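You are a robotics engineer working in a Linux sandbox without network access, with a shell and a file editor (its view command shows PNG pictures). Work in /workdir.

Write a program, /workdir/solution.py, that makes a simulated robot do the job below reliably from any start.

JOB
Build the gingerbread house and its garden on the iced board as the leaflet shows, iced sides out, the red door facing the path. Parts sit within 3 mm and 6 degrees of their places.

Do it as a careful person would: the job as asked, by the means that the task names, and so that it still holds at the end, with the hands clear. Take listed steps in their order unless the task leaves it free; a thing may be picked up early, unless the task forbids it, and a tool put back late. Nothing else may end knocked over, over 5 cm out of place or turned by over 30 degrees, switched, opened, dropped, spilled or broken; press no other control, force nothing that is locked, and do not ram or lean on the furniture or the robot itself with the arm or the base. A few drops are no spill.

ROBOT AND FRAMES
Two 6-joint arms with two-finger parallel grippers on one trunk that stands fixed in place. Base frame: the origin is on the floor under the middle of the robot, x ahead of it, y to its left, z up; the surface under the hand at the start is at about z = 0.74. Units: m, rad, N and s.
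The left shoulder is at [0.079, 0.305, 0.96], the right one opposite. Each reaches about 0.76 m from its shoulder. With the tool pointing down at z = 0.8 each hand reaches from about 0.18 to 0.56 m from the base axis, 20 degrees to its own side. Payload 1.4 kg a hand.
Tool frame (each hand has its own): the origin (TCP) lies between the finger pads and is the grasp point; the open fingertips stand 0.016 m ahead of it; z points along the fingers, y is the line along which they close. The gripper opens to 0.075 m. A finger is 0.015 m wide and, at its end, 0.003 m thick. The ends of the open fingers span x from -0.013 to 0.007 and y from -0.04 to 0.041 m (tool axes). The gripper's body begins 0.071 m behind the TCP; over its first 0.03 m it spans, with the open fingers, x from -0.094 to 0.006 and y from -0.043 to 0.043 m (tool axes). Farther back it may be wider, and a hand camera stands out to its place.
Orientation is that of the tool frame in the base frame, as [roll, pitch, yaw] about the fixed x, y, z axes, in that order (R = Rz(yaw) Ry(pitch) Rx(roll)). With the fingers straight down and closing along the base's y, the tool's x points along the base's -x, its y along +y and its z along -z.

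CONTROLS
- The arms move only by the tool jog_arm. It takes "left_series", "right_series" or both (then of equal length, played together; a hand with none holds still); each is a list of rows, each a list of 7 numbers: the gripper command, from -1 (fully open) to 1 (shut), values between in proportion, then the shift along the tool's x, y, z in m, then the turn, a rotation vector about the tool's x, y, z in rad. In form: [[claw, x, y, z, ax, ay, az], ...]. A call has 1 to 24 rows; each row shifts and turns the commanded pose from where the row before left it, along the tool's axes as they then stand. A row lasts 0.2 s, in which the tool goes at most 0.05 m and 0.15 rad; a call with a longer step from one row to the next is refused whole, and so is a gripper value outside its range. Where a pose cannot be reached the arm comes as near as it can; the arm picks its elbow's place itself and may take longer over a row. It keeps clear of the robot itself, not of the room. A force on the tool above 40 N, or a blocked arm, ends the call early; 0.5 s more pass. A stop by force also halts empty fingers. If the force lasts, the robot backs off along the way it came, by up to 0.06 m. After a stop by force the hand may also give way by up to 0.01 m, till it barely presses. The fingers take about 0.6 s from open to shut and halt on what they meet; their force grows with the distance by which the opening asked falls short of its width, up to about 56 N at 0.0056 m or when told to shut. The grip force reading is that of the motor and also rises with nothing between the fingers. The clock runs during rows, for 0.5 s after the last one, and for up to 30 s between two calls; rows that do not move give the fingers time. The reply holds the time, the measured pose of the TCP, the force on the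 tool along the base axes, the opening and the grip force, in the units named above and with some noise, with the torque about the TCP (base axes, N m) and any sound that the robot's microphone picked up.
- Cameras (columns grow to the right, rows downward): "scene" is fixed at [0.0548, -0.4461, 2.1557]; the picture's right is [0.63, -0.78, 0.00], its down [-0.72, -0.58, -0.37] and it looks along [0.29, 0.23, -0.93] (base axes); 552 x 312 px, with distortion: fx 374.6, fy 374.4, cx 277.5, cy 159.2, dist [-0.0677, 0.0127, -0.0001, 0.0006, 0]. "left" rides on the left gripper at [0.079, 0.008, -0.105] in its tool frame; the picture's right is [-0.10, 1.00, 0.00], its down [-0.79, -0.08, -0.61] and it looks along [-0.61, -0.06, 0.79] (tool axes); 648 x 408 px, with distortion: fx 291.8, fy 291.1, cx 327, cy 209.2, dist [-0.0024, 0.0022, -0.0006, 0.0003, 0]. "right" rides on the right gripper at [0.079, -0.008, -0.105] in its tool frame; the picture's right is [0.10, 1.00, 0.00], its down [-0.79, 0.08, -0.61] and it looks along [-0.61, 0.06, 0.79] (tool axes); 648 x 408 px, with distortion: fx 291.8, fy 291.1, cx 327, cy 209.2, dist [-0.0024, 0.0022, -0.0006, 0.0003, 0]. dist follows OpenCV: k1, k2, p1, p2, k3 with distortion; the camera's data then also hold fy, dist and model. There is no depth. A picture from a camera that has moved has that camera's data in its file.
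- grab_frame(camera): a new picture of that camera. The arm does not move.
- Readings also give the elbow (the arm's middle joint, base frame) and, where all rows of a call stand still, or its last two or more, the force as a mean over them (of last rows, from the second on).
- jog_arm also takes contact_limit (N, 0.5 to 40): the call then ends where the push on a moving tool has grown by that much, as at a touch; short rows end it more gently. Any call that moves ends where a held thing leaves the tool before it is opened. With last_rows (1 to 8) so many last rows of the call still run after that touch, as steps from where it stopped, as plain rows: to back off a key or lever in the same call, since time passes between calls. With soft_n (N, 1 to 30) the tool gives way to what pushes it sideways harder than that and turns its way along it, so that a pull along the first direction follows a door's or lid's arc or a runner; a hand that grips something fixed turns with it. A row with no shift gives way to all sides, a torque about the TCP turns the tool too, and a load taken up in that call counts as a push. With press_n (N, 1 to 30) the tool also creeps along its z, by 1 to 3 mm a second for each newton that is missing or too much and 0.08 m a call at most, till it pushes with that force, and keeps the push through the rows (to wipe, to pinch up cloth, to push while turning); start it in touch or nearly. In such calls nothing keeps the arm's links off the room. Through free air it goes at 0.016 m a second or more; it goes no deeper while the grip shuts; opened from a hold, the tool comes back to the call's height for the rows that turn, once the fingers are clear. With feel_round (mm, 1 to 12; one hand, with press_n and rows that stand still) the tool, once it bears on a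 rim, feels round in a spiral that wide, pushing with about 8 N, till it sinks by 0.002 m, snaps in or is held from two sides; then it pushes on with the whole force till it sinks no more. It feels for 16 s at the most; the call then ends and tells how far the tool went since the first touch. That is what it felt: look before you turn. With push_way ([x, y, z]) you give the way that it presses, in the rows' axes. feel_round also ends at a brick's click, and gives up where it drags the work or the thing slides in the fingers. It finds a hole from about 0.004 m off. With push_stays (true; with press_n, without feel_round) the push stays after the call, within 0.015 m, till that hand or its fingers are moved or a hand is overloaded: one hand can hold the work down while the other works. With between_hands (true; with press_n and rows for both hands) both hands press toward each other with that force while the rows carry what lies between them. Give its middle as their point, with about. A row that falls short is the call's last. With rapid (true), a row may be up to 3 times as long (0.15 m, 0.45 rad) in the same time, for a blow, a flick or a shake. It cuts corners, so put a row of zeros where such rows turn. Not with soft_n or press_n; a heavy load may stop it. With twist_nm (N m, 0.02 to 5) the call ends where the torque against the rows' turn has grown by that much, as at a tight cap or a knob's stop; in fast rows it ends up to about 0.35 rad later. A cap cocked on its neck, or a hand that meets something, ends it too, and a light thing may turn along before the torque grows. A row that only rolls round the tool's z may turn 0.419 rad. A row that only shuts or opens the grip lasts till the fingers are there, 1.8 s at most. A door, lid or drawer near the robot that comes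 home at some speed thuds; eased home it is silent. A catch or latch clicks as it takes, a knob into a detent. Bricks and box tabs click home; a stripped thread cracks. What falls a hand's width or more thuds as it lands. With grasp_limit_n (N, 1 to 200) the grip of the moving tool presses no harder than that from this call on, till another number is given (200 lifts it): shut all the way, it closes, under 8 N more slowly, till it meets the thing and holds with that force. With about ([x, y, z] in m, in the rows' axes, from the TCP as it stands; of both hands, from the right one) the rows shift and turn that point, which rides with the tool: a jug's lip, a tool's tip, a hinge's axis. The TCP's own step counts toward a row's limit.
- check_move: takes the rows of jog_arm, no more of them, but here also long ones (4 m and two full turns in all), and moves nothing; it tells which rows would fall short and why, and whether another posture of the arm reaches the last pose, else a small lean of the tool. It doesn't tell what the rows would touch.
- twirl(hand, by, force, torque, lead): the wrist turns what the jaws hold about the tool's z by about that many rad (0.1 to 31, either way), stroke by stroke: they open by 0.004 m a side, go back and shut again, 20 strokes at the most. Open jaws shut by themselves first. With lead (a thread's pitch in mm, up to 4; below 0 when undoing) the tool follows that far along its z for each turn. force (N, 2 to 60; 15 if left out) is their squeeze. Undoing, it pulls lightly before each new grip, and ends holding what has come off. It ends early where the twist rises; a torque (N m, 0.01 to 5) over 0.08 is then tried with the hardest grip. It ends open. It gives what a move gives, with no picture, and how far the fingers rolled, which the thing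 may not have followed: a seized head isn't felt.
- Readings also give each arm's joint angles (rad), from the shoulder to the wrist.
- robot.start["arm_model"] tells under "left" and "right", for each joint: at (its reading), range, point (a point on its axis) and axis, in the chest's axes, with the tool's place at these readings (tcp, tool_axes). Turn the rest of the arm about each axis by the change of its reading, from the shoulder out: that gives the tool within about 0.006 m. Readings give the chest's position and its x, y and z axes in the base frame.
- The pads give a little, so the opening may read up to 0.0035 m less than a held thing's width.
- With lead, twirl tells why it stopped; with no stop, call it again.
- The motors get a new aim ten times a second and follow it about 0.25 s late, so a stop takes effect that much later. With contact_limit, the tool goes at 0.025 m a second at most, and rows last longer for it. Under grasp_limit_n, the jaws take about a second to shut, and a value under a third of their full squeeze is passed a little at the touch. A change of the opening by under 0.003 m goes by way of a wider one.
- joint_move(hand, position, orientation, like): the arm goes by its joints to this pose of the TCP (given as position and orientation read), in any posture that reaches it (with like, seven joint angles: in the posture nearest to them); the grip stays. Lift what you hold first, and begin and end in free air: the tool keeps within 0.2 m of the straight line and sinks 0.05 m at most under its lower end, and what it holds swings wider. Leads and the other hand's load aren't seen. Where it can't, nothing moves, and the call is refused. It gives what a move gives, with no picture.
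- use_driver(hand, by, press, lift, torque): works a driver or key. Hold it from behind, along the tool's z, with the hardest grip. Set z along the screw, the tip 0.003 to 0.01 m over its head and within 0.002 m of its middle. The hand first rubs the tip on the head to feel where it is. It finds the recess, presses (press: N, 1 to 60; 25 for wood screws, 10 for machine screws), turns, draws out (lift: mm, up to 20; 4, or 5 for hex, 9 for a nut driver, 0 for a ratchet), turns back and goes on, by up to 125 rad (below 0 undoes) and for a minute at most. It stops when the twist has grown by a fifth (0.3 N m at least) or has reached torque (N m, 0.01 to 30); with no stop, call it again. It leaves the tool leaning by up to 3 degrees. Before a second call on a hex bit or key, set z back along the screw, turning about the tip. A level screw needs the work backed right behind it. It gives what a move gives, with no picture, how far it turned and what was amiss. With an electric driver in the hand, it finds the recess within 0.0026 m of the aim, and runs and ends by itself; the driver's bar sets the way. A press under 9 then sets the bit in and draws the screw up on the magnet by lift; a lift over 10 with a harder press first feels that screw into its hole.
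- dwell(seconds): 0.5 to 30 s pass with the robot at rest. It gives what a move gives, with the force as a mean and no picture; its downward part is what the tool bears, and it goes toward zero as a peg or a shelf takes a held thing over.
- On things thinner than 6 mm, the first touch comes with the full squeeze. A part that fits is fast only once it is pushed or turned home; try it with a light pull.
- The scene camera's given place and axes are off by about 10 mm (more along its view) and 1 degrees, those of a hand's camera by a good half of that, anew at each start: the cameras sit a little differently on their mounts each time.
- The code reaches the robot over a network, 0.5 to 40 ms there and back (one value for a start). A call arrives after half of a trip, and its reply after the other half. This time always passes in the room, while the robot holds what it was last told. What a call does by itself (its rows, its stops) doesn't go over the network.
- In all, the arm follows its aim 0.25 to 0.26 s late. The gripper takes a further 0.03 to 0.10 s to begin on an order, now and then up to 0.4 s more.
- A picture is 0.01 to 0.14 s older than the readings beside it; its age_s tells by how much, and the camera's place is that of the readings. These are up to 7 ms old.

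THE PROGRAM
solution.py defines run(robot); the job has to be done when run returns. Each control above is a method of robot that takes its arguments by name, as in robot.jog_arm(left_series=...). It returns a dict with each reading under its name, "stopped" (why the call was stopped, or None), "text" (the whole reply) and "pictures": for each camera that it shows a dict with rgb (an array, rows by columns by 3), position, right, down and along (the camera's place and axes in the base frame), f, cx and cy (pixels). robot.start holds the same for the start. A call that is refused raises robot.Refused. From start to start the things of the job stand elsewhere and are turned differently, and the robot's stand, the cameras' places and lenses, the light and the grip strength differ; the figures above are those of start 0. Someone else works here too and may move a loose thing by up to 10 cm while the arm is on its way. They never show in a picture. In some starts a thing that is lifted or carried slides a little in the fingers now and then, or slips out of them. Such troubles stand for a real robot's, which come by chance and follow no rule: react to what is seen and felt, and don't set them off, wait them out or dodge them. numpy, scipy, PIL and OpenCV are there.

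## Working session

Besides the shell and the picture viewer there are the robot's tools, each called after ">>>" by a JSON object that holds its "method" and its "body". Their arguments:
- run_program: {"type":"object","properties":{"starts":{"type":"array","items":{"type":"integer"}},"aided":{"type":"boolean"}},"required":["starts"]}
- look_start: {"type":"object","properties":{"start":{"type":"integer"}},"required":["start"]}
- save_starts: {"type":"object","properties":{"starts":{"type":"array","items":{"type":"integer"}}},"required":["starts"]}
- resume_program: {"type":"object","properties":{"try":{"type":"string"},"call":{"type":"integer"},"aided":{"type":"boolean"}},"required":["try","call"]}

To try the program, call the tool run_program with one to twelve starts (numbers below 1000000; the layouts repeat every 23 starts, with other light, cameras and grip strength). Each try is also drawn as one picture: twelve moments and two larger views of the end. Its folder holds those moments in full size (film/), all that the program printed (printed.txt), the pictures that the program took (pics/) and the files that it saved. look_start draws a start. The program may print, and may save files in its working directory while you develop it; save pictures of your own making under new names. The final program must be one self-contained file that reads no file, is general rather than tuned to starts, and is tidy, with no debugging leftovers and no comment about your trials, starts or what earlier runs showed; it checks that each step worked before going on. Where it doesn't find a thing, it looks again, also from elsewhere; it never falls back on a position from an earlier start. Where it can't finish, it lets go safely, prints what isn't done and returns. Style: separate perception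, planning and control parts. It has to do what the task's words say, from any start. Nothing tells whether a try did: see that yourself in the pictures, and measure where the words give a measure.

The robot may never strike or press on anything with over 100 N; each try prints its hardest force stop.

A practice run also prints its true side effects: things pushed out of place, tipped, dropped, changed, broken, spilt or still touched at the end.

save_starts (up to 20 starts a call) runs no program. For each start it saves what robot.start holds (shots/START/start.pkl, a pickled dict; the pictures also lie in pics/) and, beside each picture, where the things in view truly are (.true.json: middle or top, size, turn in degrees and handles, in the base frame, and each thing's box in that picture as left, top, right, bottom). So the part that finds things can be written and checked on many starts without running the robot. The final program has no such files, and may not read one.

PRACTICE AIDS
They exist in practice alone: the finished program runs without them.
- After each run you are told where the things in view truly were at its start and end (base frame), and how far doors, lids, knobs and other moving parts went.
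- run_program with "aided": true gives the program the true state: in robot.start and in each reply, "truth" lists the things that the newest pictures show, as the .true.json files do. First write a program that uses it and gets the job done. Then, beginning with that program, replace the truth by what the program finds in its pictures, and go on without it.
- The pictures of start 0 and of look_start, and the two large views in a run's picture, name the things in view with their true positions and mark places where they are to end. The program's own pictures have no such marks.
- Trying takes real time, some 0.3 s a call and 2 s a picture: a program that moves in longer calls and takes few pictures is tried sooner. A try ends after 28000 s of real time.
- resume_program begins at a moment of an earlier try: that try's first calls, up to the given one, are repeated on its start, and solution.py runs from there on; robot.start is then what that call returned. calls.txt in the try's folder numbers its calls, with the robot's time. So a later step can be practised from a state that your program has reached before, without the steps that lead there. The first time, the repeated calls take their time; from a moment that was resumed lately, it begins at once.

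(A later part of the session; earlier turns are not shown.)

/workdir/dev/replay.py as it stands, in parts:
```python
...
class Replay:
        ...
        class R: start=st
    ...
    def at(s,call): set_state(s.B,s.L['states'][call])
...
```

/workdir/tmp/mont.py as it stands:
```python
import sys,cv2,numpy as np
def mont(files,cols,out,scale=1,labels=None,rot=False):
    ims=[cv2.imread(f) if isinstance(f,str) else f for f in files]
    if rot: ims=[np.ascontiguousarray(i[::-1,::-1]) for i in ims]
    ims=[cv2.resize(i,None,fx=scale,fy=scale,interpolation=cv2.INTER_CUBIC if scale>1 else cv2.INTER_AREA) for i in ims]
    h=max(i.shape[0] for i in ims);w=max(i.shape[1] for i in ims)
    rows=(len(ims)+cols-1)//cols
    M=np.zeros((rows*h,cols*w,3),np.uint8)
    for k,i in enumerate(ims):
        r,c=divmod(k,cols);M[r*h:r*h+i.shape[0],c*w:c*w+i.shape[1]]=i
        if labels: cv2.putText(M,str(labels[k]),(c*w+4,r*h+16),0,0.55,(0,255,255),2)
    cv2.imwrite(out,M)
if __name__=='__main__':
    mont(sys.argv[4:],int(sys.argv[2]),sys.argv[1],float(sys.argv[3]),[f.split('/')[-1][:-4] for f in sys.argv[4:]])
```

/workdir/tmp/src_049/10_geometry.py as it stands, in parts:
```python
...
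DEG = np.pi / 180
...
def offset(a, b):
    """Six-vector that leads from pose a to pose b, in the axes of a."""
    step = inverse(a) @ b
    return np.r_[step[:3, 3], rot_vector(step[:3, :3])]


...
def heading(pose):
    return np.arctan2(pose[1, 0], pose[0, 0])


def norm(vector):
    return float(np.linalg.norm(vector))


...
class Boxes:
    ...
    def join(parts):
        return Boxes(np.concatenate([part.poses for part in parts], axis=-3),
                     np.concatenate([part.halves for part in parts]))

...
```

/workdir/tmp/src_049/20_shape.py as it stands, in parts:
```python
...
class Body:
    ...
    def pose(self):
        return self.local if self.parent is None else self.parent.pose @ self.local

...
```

```bash
cd /workdir && cat src/50_arm.py src/62_paths.py; nproc; cat tmp/s1.py; cat tmp/u5.py; cat dev/truth.py dev/calls.py
```

```text
# ============================================================================
# The arms: kinematics, and where they truly are for what they read
# ============================================================================

SIDES = {"left": 1, "right": -1}
JOINT_LOW = np.array([-2.58, -1.535, 0.035, -1.535, 0.035, -2.059])
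JOINT_HIGH = np.array([3.019, 2.059, 3.054, 1.535, 3.106, 2.059])
UPPER_ARM, FOREARM, FOREARM_BEND = 0.264, np.hypot(0.245, 0.06), np.arctan2(0.06, 0.245)
FULL_OPENING = 0.075
PALM, FINGERS = palm_shape(), [finger_shape(1), finger_shape(-1)]
LINKS = link_shapes()
WAKE = wake_shape()


def link_frames(joints, side):
    """Frames of upper arm, forearm, wrist and tool, from the arm's foot."""
    q = np.moveaxis(np.asarray(joints, float), -1, 0)
    upper = turns(2, -side * q[0]) @ shift(x=0.02) @ turns(1, q[1])
    fore = upper @ shift(z=UPPER_ARM) @ turns(1, q[2] - np.pi / 2)
    wrist = fore @ shift(0.245, 0, 0.06) @ turns(1, q[3])
    tool = (wrist @ shift(x=0.074) @ turns(2, side * (q[4] - np.pi / 2)) @ turns(0, -side * q[5])
            @ (shift(0.1663, 0, -0.044) @ turn(y=np.pi / 2)))
    return upper, fore, wrist, tool


def joint_angles(tools, side):
    """Inverse of link_frames; beyond reach the elbow comes out straight."""
    x, z = tools[..., :3, 0], tools[..., :3, 2]
    wrist = tools[..., :3, 3] - 0.1663 * z - 0.044 * x
    swing = np.arctan2(wrist[..., 1], wrist[..., 0])
    cos, sin = np.cos(swing), np.sin(swing)
    x, z = ((cos * v[..., 0] + sin * v[..., 1], cos * v[..., 1] - sin * v[..., 0], v[..., 2])
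            for v in (x, z))
    pitch, yaw = np.arctan2(-z[2], z[0]), np.arcsin(np.clip(z[1], -1, 1))
    cos, sin = np.cos(pitch), np.sin(pitch)
    out = np.hypot(wrist[..., 0], wrist[..., 1]) - 0.02 - 0.074 * cos
    up = wrist[..., 2] + 0.074 * sin
    bend = np.arccos(np.clip((out ** 2 + up ** 2 - UPPER_ARM ** 2 - FOREARM ** 2)
                             / (2 * UPPER_ARM * FOREARM), -1, 1))
    shoulder = np.arctan2(out, up) - np.arctan2(FOREARM * np.sin(bend),
                                                UPPER_ARM + FOREARM * np.cos(bend))
    elbow = bend + FOREARM_BEND
    roll = np.arctan2(x[1] * np.cos(yaw) - (cos * x[0] - sin * x[2]) * np.sin(yaw),
                      -sin * x[0] - cos * x[2])
    return np.stack([-side * swing, shoulder, elbow, pitch - shoulder - elbow + np.pi / 2,
                     np.pi / 2 + side * yaw, -side * roll], axis=-1)


def margin(joints):
    """How far the joints are from their limits and from singular postures, in rad."""
    limits = np.minimum(joints - JOINT_LOW, JOINT_HIGH - joints).min(axis=-1)
    straight = 0.7 * (joints[..., 2] - FOREARM_BEND - 0.25)
    return np.minimum(np.minimum(limits, straight), 1.3 - np.abs(joints[..., 4] - np.pi / 2))


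def finger_frames(opening):
    return [shifts(np.multiply.outer(0.5 * opening, (0, side, 0))) for side in (1, -1)]


def finger_boxes(tools, opening):
    return Boxes.join([finger.boxes.at(tools @ local) for finger, local in zip(FINGERS, finger_frames(opening))])


def hand_boxes(tools, opening):
    return Boxes.join([PALM.boxes.at(tools), finger_boxes(tools, opening)])


def read_tool(reading, name):
    rotation = Rotation.from_euler("xyz", reading[name + "_orientation"]).as_matrix()
    return frame(reading[name + "_position"], rotation)


def read_camera(picture):
    axes = np.array([picture["right"], picture["down"], picture["along"]], float).T
    return frame(picture["position"], orthonormal(axes))


class Flaws:
    """An arm's errors: the place of its foot, its joints' zeros and their backlash."""

    SIGMA = np.r_[[0.006] * 3, [0.02] * 3, 0.01, 0.025, 0.03, 0.04, 0.04, 0.04, [0.002] * 6]

    def __init__(self):
        self.values = np.r_[np.zeros(12), 0.002, np.zeros(5)]

    def move(self, step):
        self.values = self.values + step


class Arm:
    """One arm's readings, and the estimate of its true tool and camera."""

    BACKLASH = 0.003

    def __init__(self, name, start, belief):
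        self.name, self.side, self.belief = name, SIDES[name], belief
        self.foot = shift(0.06, 0.3 * self.side, 0.96)
        read = read_tool(start, name)
        self.mount = inverse(read) @ read_camera(start["pictures"][name])
        self.joints = self.read_joints(read)
        self.slack_side = np.zeros(6)
        self.flaws = Flaws()
        self.tool = Body(name + " hand", PALM, local=read)
        self.camera = Body(name + " camera", parent=self.tool, local=self.mount)
        self.fingers = [Body(name + " finger", shape, self.tool) for shape in FINGERS]
        self.links = [Body(name + " link", shape) for shape in LINKS]
        self.sight = View(start["pictures"][name], self.camera, [])
        self.held = None
        belief.doubt(self.flaws, Flaws.SIGMA)
        belief.doubt(self.camera, (0.003, 0.003, 0.005, 0.007, 0.007, 0.007))
        belief.doubt(self.tool, np.zeros(6))
        self.follow(read, memory=0.0)
        self.take_reading(start)

    def read_joints(self, read):
        return joint_angles(inverse(self.foot) @ read, self.side)

    def read_pose(self, joints):
        return self.foot @ link_frames(joints, self.side)[-1]

    def frames(self, joints, flaws=None):
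        """True frames of the links at these joint readings."""
        flaws = self.flaws.values if flaws is None else flaws
        foot = self.foot @ nudge(flaws[:6])
        true = joints + flaws[6:12] - flaws[12:] * self.slack_side
        return [foot @ link for link in link_frames(true, self.side)]

    def solve(self, tools):
        """Joint readings at which the tool is truly at these poses."""
        flaws = self.flaws.values
        true = joint_angles(inverse(self.foot @ nudge(flaws[:6])) @ tools, self.side)
        beyond = true[..., 2:3] <= FOREARM_BEND
        return np.where(beyond, true, true - flaws[6:12] + flaws[12:] * self.slack_side)

    def sensitivity(self):
        """The modelled tool pose, and how it changes with each flaw."""
        pose = self.frames(self.joints)[-1]
        others = [self.frames(self.joints, self.flaws.values + 1e-5 * e)[-1] for e in np.eye(18)]
        return pose, np.array([offset(pose, other) for other in others]).T / 1e-5

    def follow(self, read, memory=None):
        """Carry the estimate of the true tool over to a new reading."""
        joints = self.read_joints(read)
        change = joints - self.joints
        if memory is None:
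            if np.abs(change).max() < 1e-5:
                return
            memory = np.exp(-np.abs(change).max() / 0.3)
        old_pose, old = self.sensitivity()
        self.joints = joints
        self.slack_side = np.clip(self.slack_side + change / self.BACKLASH, -1, 1)
        pose, new = self.sensitivity()
        self.tool.local = pose @ nudge(memory * offset(old_pose, self.tool.local))
        by_joint = new[:, 6:12] * np.minimum(0.5 * np.abs(change), 0.0012)
        noise = by_joint @ by_joint.T + np.diag(
            (1 - memory ** 2) * np.repeat((0.001, 0.003), 3) ** 2 + np.repeat((1e-4, 4e-4), 3) ** 2)
        self.belief.predict(self.tool, [self.flaws, self.tool],
                            np.c_[new - memory * old, memory * np.eye(6)], noise)

    def take_reading(self, reading):
        self.follow(read_tool(reading, self.name))
        self.angles = list(reading[self.name + "_joint angles"])
        self.opening = reading[self.name + "_grip_width"]
        self.squeeze = reading[self.name + "_finger_force"]
        for finger, local in zip(self.fingers, finger_frames(self.opening)):
            finger.local = local

    def take_picture(self, picture):
        self.follow(read_camera(picture) @ inverse(self.mount))

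    def bodies(self):
        for link, pose in zip(self.links, self.frames(self.joints)):
            link.local = pose
        return [self.tool] + self.fingers + self.links

    @contextlib.contextmanager
    def supposed(self, joints):
        """For a while, the arm counts as standing at these joint readings."""
        before = self.joints, self.tool.local
        self.joints, self.tool.local = joints, self.frames(joints)[-1]
        try:
            yield
        finally:
            self.joints, self.tool.local = before

    def link_boxes(self, joints):
        return Boxes.join([link.boxes.at(pose) for link, pose in zip(LINKS, self.frames(joints))])

    def boxes(self, joints=None, opening=None, load=True):
        """The room that the arm and its load take at these joint readings."""
        joints = self.joints if joints is None else joints
        tools = self.frames(joints)[-1]
        parts = [self.link_boxes(joints), hand_boxes(tools, self.opening if opening is None else opening)]
        if load and self.held:
            parts.append(self.held.shape.boxes.at(tools @ self.held.local))
        return Boxes.join(parts)


class Stuck(Exception):
    """A step did not work out."""


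REST = np.array([-0.25, -0.3, 1.5, 1.45, np.pi / 2, -0.25])
HAND_SPOTS = np.array([(0, 0, 0.03, 1), (0.09, 0, -0.11, 1), (-0.09, 0, -0.08, 1)])


def detours(arm, joints):
    """Postures near the given one, from which the hand has more room."""
    tool = arm.frames(joints)[-1]
    inward = (arm.foot - tool)[:3, 3] * (1, 1, 0)
    up, back, inward = np.array([0, 0, 1.0]), -tool[:3, 2], inward / norm(inward)
    aside = np.cross(up, inward)
    steps = [0.04 * up, 0.04 * back, 0.09 * up, 0.09 * back, 0.06 * up + 0.03 * inward,
             0.13 * up + 0.07 * inward, 0.06 * up + 0.1 * inward, 0.07 * (up + back), 0.15 * up,
             0.07 * up + 0.04 * (inward + aside), 0.07 * up + 0.04 * (inward - aside),
             0.02 * up + 0.05 * inward, 0.03 * (up + inward + aside), 0.03 * (up + inward - aside)]
    postures = arm.solve(shifts(np.array(steps)) @ tool)
    return list(postures[margin(postures) > min(margin(joints) - 0.02, 0.03)])


def look_out(world, arm, tool, support):
    """A posture over a tool pose, high enough to miss these things even if they were moved."""
    top = max(apply(body.pose, body.shape.corners)[:, 2].max() for body in world.on(support))
    layer = Boxes(shift(0.5, 0, top - 0.2)[None], np.array([(0.6, 1.0, 0.2)]))
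    joints = arm.solve(tool)
    postures = np.array([joints] + detours(arm, joints))
    moved = np.linalg.norm(arm.frames(postures)[-1][:, :3, 3] - tool[:3, 3], axis=1)
    merit = (np.minimum(arm.boxes(postures).gap(layer), 0.012) - 0.05 * moved
             + np.minimum(arm.boxes(postures).gap(world.obstacles()), 0.015)
             + 0.1 * np.minimum(margin(postures), 0.05))
    return postures[merit.argmax()]


def joint_line(a, b, step):
    return np.linspace(a, b, int(np.abs(b - a).max() / step) + 2)


def find_path(world, arm, goal, least_gap=0.003):
    """Postures to pass on the way to the goal, with as little time near things as can be; or None."""
    obstacles, ends = world.around(arm), np.array([arm.joints, goal])
    end_gaps, end_points = arm.boxes(ends).gap(obstacles), arm.frames(ends)[-1][:, :3, 3]
    leaving, arriving = ([tuple(posture) for posture in [end] + detours(arm, end)] for end in ends)
    halfways = [REST, (ends[0] + REST) / 2, (goal + REST) / 2] + [np.r_[end[0], REST[1:5], goal[5]] for end in ends]

    @functools.lru_cache(maxsize=None)
    def risk(a, b):
        line = joint_line(np.array(a), np.array(b), 0.035)
        gaps, tools = arm.boxes(line).gap(obstacles), arm.frames(line)[-1]
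        travelled = np.linalg.norm(tools[:, None, :3, 3] - end_points, axis=2)
        wanted = np.minimum((end_gaps - 0.3 * np.abs(end_gaps) + 0.05 * travelled).min(axis=1), 0.008)
        if np.any(gaps < np.minimum(wanted, least_gap)):
            return np.inf
        steps = np.linalg.norm(np.diff(tools[:, :3] @ HAND_SPOTS.T, axis=0), axis=1).max(axis=1)
        danger = np.exp(-np.maximum(gaps, 0) / 0.008) - np.exp(-5)
        return 60 * steps @ (danger[1:] + danger[:-1]) + 20 * np.any(gaps < wanted)

    trails = []
    for first, last, halfway in itertools.product(leaving, arriving, [None] + halfways):
        trail = [first, last] if halfway is None else [first, tuple(halfway), last]
        length = np.abs(np.diff([leaving[0]] + trail + [arriving[0]], axis=0)).max(axis=1)
        trails.append((risk(leaving[0], first) + risk(last, arriving[0]) + np.sum(length + 0.1 * (length > 0)), trail))
    least, best = np.inf, None
    for cost, trail in sorted(trails):
        if cost + 0.2 >= least:
            break
        for a, b in zip(trail, trail[1:]):
            cost += risk(a, b) if cost < least else 0
        if cost < least:
            least, best = cost, [np.array(posture) for posture in trail + [arriving[0]]]
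    return best


def looking_at(arm, point, distances, off_centre):
    """Tool poses from which the hand's camera sees a point past the fingers."""
    draws = np.random.default_rng(0).uniform(-1, 1, (6, 4000))
    azimuth, height, below, aside, roll = (np.array([0, 39, 11, 0, 0])[:, None] + draws[:5] * np.array(
        [180, 31, 0.5 * off_centre, off_centre, 60])[:, None]) * DEG
    distance = np.interp(draws[5], (-1, 1), distances)
    level = frame(rotation=[[0, 0, 1], [1, 0, 0], [0, 1, 0]])
    cameras = (shifts(point) @ turns(2, azimuth) @ turns(1, height) @ level
               @ shifts(np.outer(distance, (0, 0, -1))) @ turns(2, roll) @ turns(0, -below) @ turns(1, aside))
    return cameras @ inverse(arm.camera.local)


def overviews(world, arm, spot, distance, count=3):
    """Easy postures, high over the table, from which the hand sees a spot from different sides."""
    tools = looking_at(arm, spot, (distance, distance + 0.09), 8)
    postures = arm.solve(tools)
    eyes = (tools @ arm.camera.local)[:, :3, 3]
    rank = (0.3 * np.abs(postures - REST).sum(axis=1) - np.minimum(margin(postures), 0.4)
            + 3 * np.linalg.norm(eyes - spot, axis=1))
    rank[(tools[:, 2, 3] < 0.92) | (margin(postures) < 0.05)] = np.inf
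    able = np.flatnonzero(np.isfinite(rank))
    if len(able):
        rank[able[arm.boxes(postures[able]).gap(world.obstacles()) < 0.02]] = np.inf
    chosen = []
    while len(chosen) < count and np.isfinite(rank).any():
        chosen.append(rank.argmin())
        rank[np.linalg.norm(eyes - eyes[chosen[-1]], axis=1) < 0.12] = np.inf
    return list(postures[chosen])


def sharpness(world, arm, piece, reference):
    """What the arm's picture would tell of the piece's pose relative to the reference bodies."""
    edges = Edges(arm.sight.but(bodies=world.bodies()), [piece] + reference, 2)
    spreads = [np.linalg.inv(4 * edges.information(bodies, piece.pose) + np.diag(np.repeat(sigma, 3) ** -2.0))
               for bodies, sigma in (([piece], (0.01, 0.1)), (reference, (0.002, 0.005)))]
    return np.linalg.inv(spreads[0] + spreads[1] * bool(reference))


def viewpoint(world, arm, piece, reference, spots, keep_out, known, avoid):
    """Postures from which the arm sees where the given spots of a piece are, best first."""
    point = apply(piece.pose, spots.mean(axis=0))
    postures = np.r_[arm.joints[None], arm.solve(looking_at(arm, point, (0.16, 0.36), 22))]
    postures = postures[margin(postures) > 0.1]
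    gaps = np.minimum(arm.boxes(postures).gap(world.obstacles()), arm.boxes(postures).gap(keep_out) - 0.01)
    postures = postures[gaps > 0.02]
    eyes = (arm.frames(postures)[-1] @ arm.camera.local)[:, :3, 3]
    effort = 0.1 * np.abs(postures - arm.joints).max(axis=1) + 0.1 / margin(postures)
    effort[np.all(postures == arm.joints, axis=1)] = 0
    for eye in avoid:
        effort += 5 * (np.linalg.norm(eyes - eye, axis=1) < 0.07)
    levers = np.vstack([np.c_[np.eye(3), np.cross(np.eye(3), spot).T] for spot in spots])

    def blur(information):
        return np.sqrt(np.trace(levers @ np.linalg.inv(information) @ levers.T) / len(spots))

    rank, choices = effort + 4 * np.linalg.norm(eyes - point, axis=1), []
    for _ in range(min(36, len(postures))):
        index = rank.argmin()
        with arm.supposed(postures[index]):
            remaining = blur(known + sharpness(world, arm, piece, reference))
        if remaining < 0.85 * blur(known):
            choices.append((remaining * (1 + 0.4 * effort[index]), index))
        rank += 1.2 * np.exp(-np.sum((eyes - eyes[index]) ** 2, axis=1) / 0.05 ** 2)
    return [postures[index] for _, index in sorted(choices)]


def resting_spots(world, arm):
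    """Postures in which the held piece all but touches a free spot of the table, best first."""
    spots = np.array([(x, y * arm.side, 0) for x in (0.27, 0.33, 0.4) for y in (0.05, 0.15, 0.25, 0.35, 0.5)])
    tools = (shifts(spots)[:, None] @ TURNINGS[TURNINGS[:, 2, 2] < -0.4]).reshape(-1, 4, 4)
    poses = tools @ arm.held.local
    tools[:, 2, 3] = TABLE_Z + 0.005 - (poses[:, 2, :3] @ arm.held.shape.corners.T + poses[:, 2, 3:]).min(axis=1)
    postures = arm.solve(tools)
    postures = postures[margin(postures) > 0.1]
    things = Boxes.join([body.boxes() for body in world.things() if body is not arm.held])
    gaps = np.minimum(arm.boxes(postures).gap(things), 4 * arm.boxes(postures, load=False).gap(FURNITURE))
    return postures[np.argsort(-gaps)[:3]]


def opening_to_leave(world, arm):
    """The opening at which the fingers are drawn back with the most room to all sides."""
    obstacles = world.around(arm)
    openings = np.minimum(arm.width + np.array([LEEWAY, 0.01, 0.014, 0.018, 0.024, 0.03]), FULL_OPENING)
    tools = arm.tool.pose @ shifts(np.outer(np.linspace(0, STAND_OFF, 6), (0, 0, -1)))
    gaps = [finger_boxes(tools, opening).gap(obstacles, 0.012) for opening in openings]
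    return openings[np.argmax(np.min(gaps, axis=1) + 0.3 * np.mean(gaps, axis=1))]
2
exec(open('/workdir/dev/lib.py').read());exec(open('/workdir/dev/layouts.py').read())
def d(g):
    P=g.poses;t=P[:3]@(0,0,.0145,1)*1e3;return '(x%.0f dep%.1f tilt%.0f c%.1f)'%(t[0],np.hypot(t[1],t[2]),np.arcsin(P[0,2])/DEG,g.costs)
def who(arm,tool,op,wo):
    b=arm.boxes(arm.solve(tool),op,load=False);return min([(round(float(b.gap(t.boxes()))*1e3,1),t.name[:4]) for t in W.things() if t not in wo]+[(round(float(b.gap(FURNITURE))*1e3),'furn')])
for n in map(int,sys.argv[1:]):
  W=true_world(n);PL=Planner(W)
  for pl in W.places:
    p=[p for p in W.pieces if p.name==pl.kind and p.parent is not W.board][0]
    if pl.name=='ridge':
        G=PL.grasps[p.name];print(n,W.board.pose[:2,3],'stick',p.pose[:2,3],heading(p.pose)/DEG,len(G))
        for a in W.arms:
            c,poses=PL.leaves(a,p,pl,G);tk=PL.takes(a,p,PL.way_out(p))
            seen=set()
            for i in np.argsort(c+G.costs):
                g=G.plus(c)[i]
                if d(g)[:-6] in seen or not np.isfinite(g.costs): continue
                seen.add(d(g)[:-6])
                T=W.board.pose@poses[i]@g.poses;r=W.board.pose[:3,:3]@pl.way*(pl.depth+HOVER);ab=r*(1+.025/norm(r))
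                st=[T,T@shift(z=-STAND_OFF),shifts(r)@T,shifts(ab)@T]
                print(' ',a.name,d(g),'z',np.round(T[:3,2],2),'y',np.round(T[:3,1],2),'m',np.round([margin(a.solve(t)) for t in st[:3]],2),[who(a,t,g.widths+o,[p]) for t,o in zip(st[:1],(LEEWAY,LEEWAY,0,0))],np.round(a.solve(T),1))
                if len(seen)>3: break
            print('  take',a.name,[d(g) for g in tk.best(3)],'direct %.1f'%(tk.costs+c).min())
        break
    p.parent=W.board;p.local=pl.pose
import re,glob,numpy as np,collections,sys
D=collections.defaultdict(list)
for f in sorted(sum([glob.glob('runs/%s_*/notes.txt'%r) for r in sys.argv[1:]],[])):
    L=[l for l in open(f) if 'misses' in l]
    if not L: continue
    for n,v in re.findall(r' ([a-z ]+)\(([^)]*)\)',L[-1].replace('   misses','')): D[n].append([float(x) for x in v.split()])
for n,v in D.items(): v=np.array(v);print('%-12s'%n,len(v),np.round(np.median(v,0),2),np.round(v.std(0),2),np.round(np.abs(v).max(0),1))
"""truth.py RUN name c0 c1 : truth of a thing over calls"""
import sys,pickle,zlib,glob,numpy as np
L=pickle.loads(zlib.decompress(open(sorted(glob.glob('/workdir/runs/%s*'%sys.argv[1]))[0]+'/log.pkl','rb').read()))
for c in range(int(sys.argv[3]),int(sys.argv[4])+1):
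    n,kw,k=L['log'][c-1-L['call0']]
    T=[(np.round(np.array(t['centre'])*1e3,1).tolist(),t.get('yaw'),t.get('tilt')) for t in (k.get('truth') or []) if sys.argv[2] in t['name']]
    g=' '.join('%s %s w%.1f f%.1f'%(a[0],np.round(np.array(k[a+'_position'])*1e3).astype(int),k[a+'_grip_width']*1e3,k[a+'_finger_force']) for a in ('left','right') if a+'_position' in k and (a+'_series' in kw))
    print(c,n[:4],kw.get('camera',''),g,T,(k.get('stopped') or '')[:60])
"""calls.py RUN c0 c1 : per call, commanded and measured shift of the tool (mm), force, opening"""
import sys,pickle,zlib,glob,numpy as np
from scipy.spatial.transform import Rotation as Ro
L=pickle.loads(zlib.decompress(open(sorted(glob.glob('/workdir/runs/%s*'%sys.argv[1]))[0]+'/log.pkl','rb').read()))
c0,c1=int(sys.argv[2]),int(sys.argv[3]);prev=L['start'];cmd={};I=lambda v:' '.join('%d'%round(x) for x in v)
for h in('left','right'): cmd[h]=(np.array(prev[h+'_position']),Ro.from_euler('xyz',prev[h+'_orientation']))
for i,(n,kw,k) in enumerate(L['log']):
    c=i+1+L['call0']
    if n=='joint_move':
        cmd[kw['hand']]=(np.array(kw['position']),Ro.from_euler('xyz',kw['orientation']))
        if c0<=c<=c1: print(c,'SYNC',I(np.array(kw['position'])*1e3),'->',I(np.array(k[kw['hand']+'_position'])*1e3))
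        prev=k;continue
    if n!='jog_arm':
        if c0<=c<=c1: print(c,'pic',kw['camera'][0],end='; ')
        continue
    h='left' if 'left_series' in kw else 'right';p,R=cmd[h]
    for r in kw[h+'_series']: p=p+R.apply(r[1:4]);R=R*Ro.from_rotvec(r[4:])
    m=np.array(k[h+'_position']);cmd[h]=(m,Ro.from_euler('xyz',k[h+'_orientation'])) if k['stopped'] else (p,R)
    if c0<=c<=c1: print(c,h[0],'n%d'%len(kw[h+'_series']),'at',I(m*1e3),'by',I((m-prev[h+'_position'])*1e3),'lag',I((p-m)*1e3),'F',I(k[h+'_force']),'w%.1f/%.1f'%(k[h+'_grip_width']*1e3,k[h+'_finger_force']))
    prev=k
```

```bash
cd /workdir && python3 tmp/u5.py 049 051; for s in 7 3; do grep -B4 -A0 "left cane\|right cane" runs/051_start$s/notes.txt | grep -v misses | cut -c1-420 | head -14; done; ls runs/051_start7; tail -30 runs/051_start7/printed.txt | cut -c1-200
```

```text
back gable   23 [-0.3 -0.5  0.1] [0.44 0.5  0.32] [1.  1.5 0.6]
front gable  22 [-0.3  -0.05  0.  ] [0.3  0.23 0.13] [0.8 0.6 0.4]
left wall    22 [ 0.4  0.  -0.1] [0.73 0.63 0.27] [1.1 1.  0.5]
right wall   22 [-0.8  0.3 -0.1] [0.76 0.93 0.28] [1.9 2.1 0.6]
left roof    22 [-1.2   0.65 -0.1 ] [0.35 0.69 0.13] [1.7 2.  0.4]
right roof   22 [ 1.05  0.2  -0.25] [0.28 0.7  0.11] [1.5 1.7 0.5]
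ridge        22 [-0.1  0.  -0.6] [0.37 1.47 0.17] [0.8 5.7 1.1]
left cane    21 [-1.1  0.1 -1. ] [0.13 0.59 0.21] [1.3 2.4 1.3]
right cane   20 [ 1.35  0.05 -0.7 ] [0.14 0.29 0.16] [1.6 0.6 1.1]
left tree    20 [ 0.2   0.15 -0.4 ] [0.4  0.28 0.17] [0.9 0.5 0.7]
right tree   20 [-0.5   0.1  -0.05] [0.35 0.26 0.14] [1.  0.6 0.3]
left fence   20 [-0.4  0.2  0.6] [0.41 0.28 0.17] [1.  0.6 0.9]
right fence  20 [-0.1  0.   0.6] [0.43 0.19 0.11] [0.9 0.3 0.9]
 > hand_over 8.3 r(w8 -4,43 z+8-3-5 y+4+9+0 c3.3)
 > insert 0.5 
   SLID fit136 [   0   -1    2 -103  -17  -77]
 s497(-1.4 1.0 19.0) p498(-3.0 3.0 12.1)F2 p500(-1.4 2.9 11.8)F2 s502(-2.3 3.9 11.7) p504(0.9 -1.6 5.4)F2 p505(0.7 -1.1 -0.4)F4 s507(0.2 0.1 -0.1) placed511(-0.9 0.8 -0.7)
== call 511 t=808 real=1163 left cane
--
 > hand_over 10.4 l(w8 -0,13 z+0-10-3 y-10+0+0 c1.3)
 > hand_over 4.8 r(w8 8,59 z-9+0-5 y+0-10+0 c0.6)
 > insert 0.3 
 s575(1.4 1.3 19.5) p576(0.5 2.4 11.9)F4 p578(-0.2 1.6 12.3)F2 s580(-1.7 2.6 11.6) p582(0.9 -1.6 10.0)F2 p584(0.9 -1.0 6.3)F2 p585(0.9 -0.7 0.2)F2 s587(0.2 -0.1 -0.4) placed591(1.3 0.0 -0.6)
== call 591 t=927 real=1315 right cane
--
   SLID fit180 [-2  0 -3  4 39 12]
 s737(-1.8 3.0 19.6) p738(1.5 -1.1 7.3)F1 p739(1.4 -0.6 1.0)F4 s741(-0.4 -0.2 0.6) placed745(-0.1 0.1 0.7)
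   541 pinch right 7.7 -> 7.1 mm 40.0 N
 > insert 0.4 
   SLID fit150 [   0   -1    1 -139  -30  -99]
 s551(-0.4 -2.2 19.0) p552(0.7 0.4 5.2)F0 p553(0.4 0.8 0.0)F3 s555(0.9 -0.1 0.1) placed559(-1.0 0.5 -0.4)
== call 559 t=902 real=1250 left cane
--
 > hand_over 5.1 r(w8 8,60 z-7+0-7 y+0+10+0 c0.8)
   TRACK FAILED    fit176 N 613r 614l: cane 166/0.32, right finger 136/0.85, right finger 57/0.98, left finger 41/0.54, left finger 43/0.60 | left hand 0.9/4, right hand 0.9/2, cane 1.9/18
 > insert 0.5 
 s629(1.3 1.6 19.3) p630(-1.2 0.1 10.2)F2 p632(-0.8 1.5 12.1)F4 s634(2.4 1.7 11.8) p636(0.5 -0.0 3.7)F1 p637(0.2 0.3 -0.0)F3 s639(0.2 0.1 -0.2) placed643(2.1 0.2 -0.7)
== call 643 t=1037 real=1410 right cane
--
 > insert 0.8 
 s784(1.1 -0.2 17.5) p785(1.0 -0.5 3.9)F1 p786(0.7 -0.4 0.3)F4 s788(0.8 -0.2 0.6) placed792(0.6 -0.2 0.5)
calls.txt
film
film.png
log.pkl
notes.txt
pics
printed.txt
solution.py
   SLID fit122 [   0   -1    2 -124  -41  -86]
   SLID fit136 [   0   -1    2 -103  -17  -77]
   SLID fit180 [-2  0 -3  4 39 12]
== call 756 t=1177 real=1608 end; pictures 231
MISSING [] cpu 106
```

```bash
cd /workdir && python3 - <<'E'
import pickle,zlib
L=pickle.loads(zlib.decompress(open('runs/051_start7/log.pkl','rb').read()))
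for n,kw,k in L['log'][::-1]:
    if k.get('truth') and len(k['truth'])>10:
        for t in k['truth']: print({a:b for a,b in t.items() if a not in('box','boxes')})
        break
E
cat dev/lib.py | head -30; cat dev/replay.py | head -40
```

```text
{'name': 'gingerbread door gable', 'centre': [0.55, 0.051, 0.814], 'size': [0.116, 0.007, 0.119], 'yaw': -90.0, 'tilt': 0, 'foot_top_z': [0.755, 0.874]}
{'name': 'gingerbread window gable', 'centre': [0.63, 0.05, 0.814], 'size': [0.116, 0.007, 0.119], 'yaw': 90.0, 'tilt': 0, 'foot_top_z': [0.755, 0.874]}
{'name': 'gingerbread side wall', 'centre': [0.59, 0.008, 0.795], 'size': [0.112, 0.007, 0.058], 'yaw': 0.0, 'tilt': 0, 'foot_top_z': [0.766, 0.824]}
{'name': 'gingerbread side wall', 'centre': [0.591, 0.091, 0.795], 'size': [0.112, 0.007, 0.058], 'yaw': 180.0, 'tilt': 1, 'foot_top_z': [0.766, 0.824]}
{'name': 'gingerbread roof panel', 'centre': [0.59, 0.016, 0.845], 'size': [0.124, 0.007, 0.088], 'yaw': 0.0, 'tilt': 45, 'foot_top_z': [0.811, 0.878]}
{'name': 'gingerbread roof panel', 'centre': [0.59, 0.085, 0.845], 'size': [0.124, 0.007, 0.088], 'yaw': 180.0, 'tilt': 45, 'foot_top_z': [0.811, 0.878]}
{'name': 'peppermint stick', 'centre': [0.591, 0.05, 0.88], 'size': [0.011, 0.011, 0.12], 'yaw': 90.0, 'tilt': 90, 'foot_top_z': [0.874, 0.886]}
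{'name': 'tall gingerbread tree', 'centre': [0.51, 0.138, 0.799], 'size': [0.052, 0.007, 0.089], 'yaw': -90.0, 'tilt': 0, 'foot_top_z': [0.755, 0.844]}
{'name': 'small gingerbread tree', 'centre': [0.51, -0.038, 0.789], 'size': [0.042, 0.007, 0.069], 'yaw': -91.0, 'tilt': 0, 'foot_top_z': [0.755, 0.824]}
{'name': 'gingerbread fence', 'centre': [0.463, 0.108, 0.777], 'size': [0.06, 0.007, 0.044], 'yaw': -90.0, 'tilt': 0, 'foot_top_z': [0.755, 0.799]}
{'name': 'gingerbread fence', 'centre': [0.463, -0.007, 0.777], 'size': [0.06, 0.007, 0.044], 'yaw': -90.0, 'tilt': 0, 'foot_top_z': [0.755, 0.799]}
{'name': 'candy cane', 'centre': [0.502, 0.095, 0.792], 'size': [0.03, 0.008, 0.077], 'yaw': 85.0, 'tilt': 2, 'foot_top_z': [0.753, 0.832]}
{'name': 'candy cane', 'centre': [0.501, 0.005, 0.792], 'size': [0.03, 0.008, 0.077], 'yaw': -91.0, 'tilt': 2, 'foot_top_z': [0.753, 0.832]}
{'name': 'garden piece rack', 'centre': [0.45, -0.251, 0.755], 'size': [0.24, 0.15, 0.031], 'yaw': -66.0, 'tilt': 0, 'foot_top_z': [0.74, 0.771]}
import glob as _g,pickle,json,time,sys
import os
if os.path.exists("/workdir/tmp/a.png"): os.remove("/workdir/tmp/a.png")
for _f in sorted(_g.glob('/workdir/src/*.py')): exec(compile(open(_f).read(),_f,'exec'))
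np.set_printoptions(precision=3,suppress=True,linewidth=170)
sys.path.insert(0,'/workdir/tmp')
from mont import mont
def overlay(e,s=2):
    v=e.view;I=cv2.resize(np.clip(v.photo,0,255).astype(np.uint8)[:,:,::-1],None,fx=s,fy=s,interpolation=cv2.INTER_CUBIC)
    for p,o in zip(e.pixels,e.found() if len(e.pixels) else []):
        q=(p+.5)*s*e.shrink-.5
        cv2.circle(I,(int(q[0]*8),int(q[1]*8)),int(3*s),(0,255,0) if o else (255,0,255),-1,cv2.LINE_AA,3)
    return np.ascontiguousarray(I[::-1,::-1]) if v.size[0]>600 else I
def synth(v,learn=True):
    I=np.clip(Drawing(v,1).paint(v.photo,learn),0,255).astype(np.uint8)[:,:,::-1]
    return np.ascontiguousarray(I[::-1,::-1] if v.size[0]>600 else I)
def start_of(n): return pickle.load(open(f'/workdir/shots/{n}/start.pkl','rb'))
def truth_of(n):
    T={}
    for f in _g.glob(f'/workdir/shots/{n}/pics/*.true.json'):
        for t in json.load(open(f))['things']:
            for k,m in (('iced house board','board'),('wall panel rack','panel rack'),('garden piece rack','garden rack')):
                if t['name']==k: T[m]=(t['centre'][0],t['centre'][1],t['yaw'])
    return T
"""Offline: restore a run's fit and draw it.  exec(open('dev/replay.py').read()); R=Replay('025')"""
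exec(open('/workdir/dev/lib.py').read())
sys.path.insert(0,'/workdir/dev')
import zlib
from pic import pics_of
_h=open('/workdir/dev/hooks.py').read()
exec(_h[_h.index('def all_bodies'):_h.index('def mark')])
_PL=[]
class Replay:
    def __init__(s,run):
        s.dir,s.L,s.P=pics_of(run);st=copy.deepcopy(s.L['start'])
        for c,p in st['pictures'].items():
            f=s.dir+'/pics/000_%s.png'%c
            p['rgb']=cv2.imread(f)[:,:,::-1].copy() if _g.glob(f) else np.zeros(p['rgb'],np.uint8)
        class R: start=st
        s.B=Builder(R);s.W=s.B.world
    def reply(s,call): return s.L['log'][call-1-s.L['call0']][2]
    def view(s,call,cam=None):
        W=s.W
        if call==0:
            cam=cam or 'scene';p=s.B.start['pictures'][cam]
        else:
            name,kw,k=s.L['log'][call-1-s.L['call0']];cam=kw['camera']
            p=dict(k['pictures'][cam],rgb=cv2.imread(s.P[call])[:,:,::-1].copy())
        return View(p,{'scene':W.overhead,'left':W.arms[0].camera,'right':W.arms[1].camera}[cam],W.bodies())
    def at(s,call): set_state(s.B,s.L['states'][call])
    def before_fit(s,i):
        f=s.L['fits'][i];S=dict(f['state']);c=S['cov']
        if c.ndim==1:
            n=int((np.sqrt(8*len(c)+1)-1)/2);M=np.zeros((n,n));M[np.triu_indices(n)]=c;S['cov']=M+M.T-np.diag(M.diagonal())
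        set_state(s.B,S);L=all_bodies(s.W)
        return [s.view(*v) for v in f['views']],[L[k] for k in f['wanted']],f['stages']
    def fit(s,i):
        V,wanted,stages=s.before_fit(i);F=Fit(s.W.belief,V,wanted,stages);F.accept();return F
def crop(I,box,scale=1):
    x0,y0,x1,y1=[int(v*scale) for v in box];return I[y0:y1,x0:x1]
def photo(v):
    I=np.clip(v.photo,0,255).astype(np.uint8)[:,:,::-1];return np.ascontiguousarray(I[::-1,::-1] if v.size[0]>600 else I)
def outline(v,s=4,bodies=None):
    """photo enlarged, with the model's face borders"""
```

```bash
cd /workdir && cat > tmp/v1.py <<'E'
exec(open('/workdir/dev/replay.py').read())
import re
for d in sorted(sum([_g.glob('runs/%s_*'%r) for r in sys.argv[1:]],[])):
    try: R=Replay(d[5:])
    except Exception as e: continue
    W=R.W;ks=sorted(R.L['states']);R.at(ks[-1])
    T=next((k['truth'] for n,kw,k in R.L['log'][::-1] if k.get('truth') and sum('cane' in t['name'] for t in k['truth'])==2 and any('stick' in t['name'] for t in k['truth'])),None)
    if T is None: continue
    by=heading(W.board.pose)/DEG;out=[]
    for pl in W.places:
        if pl.kind in('cane','stick') and pl.piece:
            t=min((t for t in T if pl.kind in t['name']),key=lambda t:norm(np.array(t['centre'])-pl.piece.middle))
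            o=offset(pl.pose,pl.piece.local)[3:]/DEG
            want=heading(W.board.pose@pl.pose)/DEG
            wrap=lambda a,p:(a+p/2)%p-p/2
            if pl.kind=='cane': out.append('%s est(%.1f %.1f %.1f) true yaw %.1f tilt %d'%(pl.name[0],*o,wrap(t['yaw']-want,360),t['tilt']))
            else: out.append('stick est %.1f true %.1f'%(wrap(heading(pl.piece.pose)/DEG-want,180),wrap(t['yaw']-want+90,180)))
    print(d[5:],' | '.join(out))
E
python3 tmp/v1.py 049 051
```

```text
049_start23 stick est 0.4 true 0.3 | l est(0.4 2.9 -0.0) true yaw -0.7 tilt 2 | r est(-0.6 2.6 -1.1) true yaw -0.7 tilt 2
049_start24 stick est -0.2 true -0.0 | l est(0.2 2.8 0.2) true yaw -1.0 tilt 2 | r est(-1.3 2.4 -0.9) true yaw -1.0 tilt 2
049_start27 stick est -0.8 true -1.4 | l est(0.1 2.7 0.1) true yaw -1.4 tilt 2 | r est(-1.2 2.4 -0.5) true yaw -1.4 tilt 2
049_start29 stick est -0.2 true -3.5 | l est(-0.1 2.7 0.2) true yaw -1.5 tilt 2 | r est(0.0 2.3 -0.8) true yaw -1.5 tilt 2
049_start30 stick est -0.7 true -0.1 | l est(0.9 2.6 0.6) true yaw -0.1 tilt 2 | r est(-2.4 2.0 -1.6) true yaw -2.1 tilt 3
049_start32 stick est -0.4 true -0.3 | l est(0.1 2.1 0.9) true yaw -0.3 tilt 2 | r est(-0.2 1.3 -0.1) true yaw -1.3 tilt 2
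049_start33 
049_start40 stick est -0.0 true 1.4 | l est(0.1 2.6 -0.2) true yaw -0.6 tilt 2 | r est(0.5 2.4 -0.0) true yaw 0.4 tilt 2
049_start42 stick est 0.1 true 0.1 | l est(-0.1 2.6 0.7) true yaw 0.1 tilt 2 | r est(-0.7 2.4 -0.6) true yaw 0.1 tilt 2
049_start43 stick est -0.0 true -2.4 | l est(0.4 2.7 -0.3) true yaw -2.4 tilt 2 | r est(-0.6 2.4 -1.1) true yaw -1.4 tilt 2
049_start49 stick est 0.1 true -1.1 | l est(-0.1 2.6 1.2) true yaw -0.1 tilt 2 | r est(-0.7 2.5 -1.2) true yaw -1.1 tilt 2
049_start62 stick est -0.2 true -0.1 | l est(-0.5 2.9 1.0) true yaw -0.1 tilt 2 | r est(-0.7 2.3 -1.3) true yaw -1.1 tilt 2
051_start1 stick est 0.3 true 0.0
051_start11 stick est -0.3 true 0.8 | l est(0.0 2.5 0.0) true yaw -0.2 tilt 2 | r est(0.1 2.1 -0.2) true yaw -0.2 tilt 2
051_start12 stick est 0.3 true -0.7 | l est(0.2 2.9 -0.2) true yaw -1.7 tilt 2 | r est(-0.5 2.4 -0.5) true yaw -0.7 tilt 2
051_start13 stick est 0.0 true 0.0 | l est(-0.0 2.9 0.1) true yaw -1.0 tilt 2 | r est(-0.7 2.5 -0.5) true yaw 0.0 tilt 2
051_start16 stick est 0.4 true -1.6 | l est(-0.0 2.8 0.8) true yaw -0.6 tilt 2 | r est(-0.7 2.5 -1.6) true yaw -1.6 tilt 2
051_start17 stick est 0.1 true 0.9 | l est(0.3 2.6 -1.0) true yaw -0.1 tilt 2 | r est(-0.7 2.4 -0.0) true yaw 0.9 tilt 2
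051_start19 stick est -0.2 true -0.2 | l est(0.1 2.5 1.1) true yaw -0.2 tilt 2 | r est(-0.5 1.8 -0.2) true yaw -0.2 tilt 2
051_start2 stick est -0.1 true 0.0 | l est(-0.1 2.8 -0.0) true yaw -1.0 tilt 2 | r est(0.3 2.4 0.4) true yaw 1.0 tilt 2
051_start3 stick est 0.1 true 0.0 | l est(0.4 2.7 -2.1) true yaw -3.0 tilt 2 | r est(-0.5 2.4 -1.5) true yaw -1.0 tilt 2
051_start5 stick est -0.8 true -3.2 | l est(0.1 2.6 0.3) true yaw -0.2 tilt 2 | r est(-0.5 2.1 -0.3) true yaw -0.2 tilt 2
051_start7 stick est -0.3 true 0.0 | l est(0.2 2.9 -4.2) true yaw -5.0 tilt 2 | r est(-0.2 2.2 -0.8) true yaw -1.0 tilt 2
051_start8 stick est -0.4 true 4.4 | l est(0.4 2.5 0.4) true yaw 0.4 tilt 2 | r est(-0.5 2.4 -0.8) true yaw -0.6 tilt 2
```

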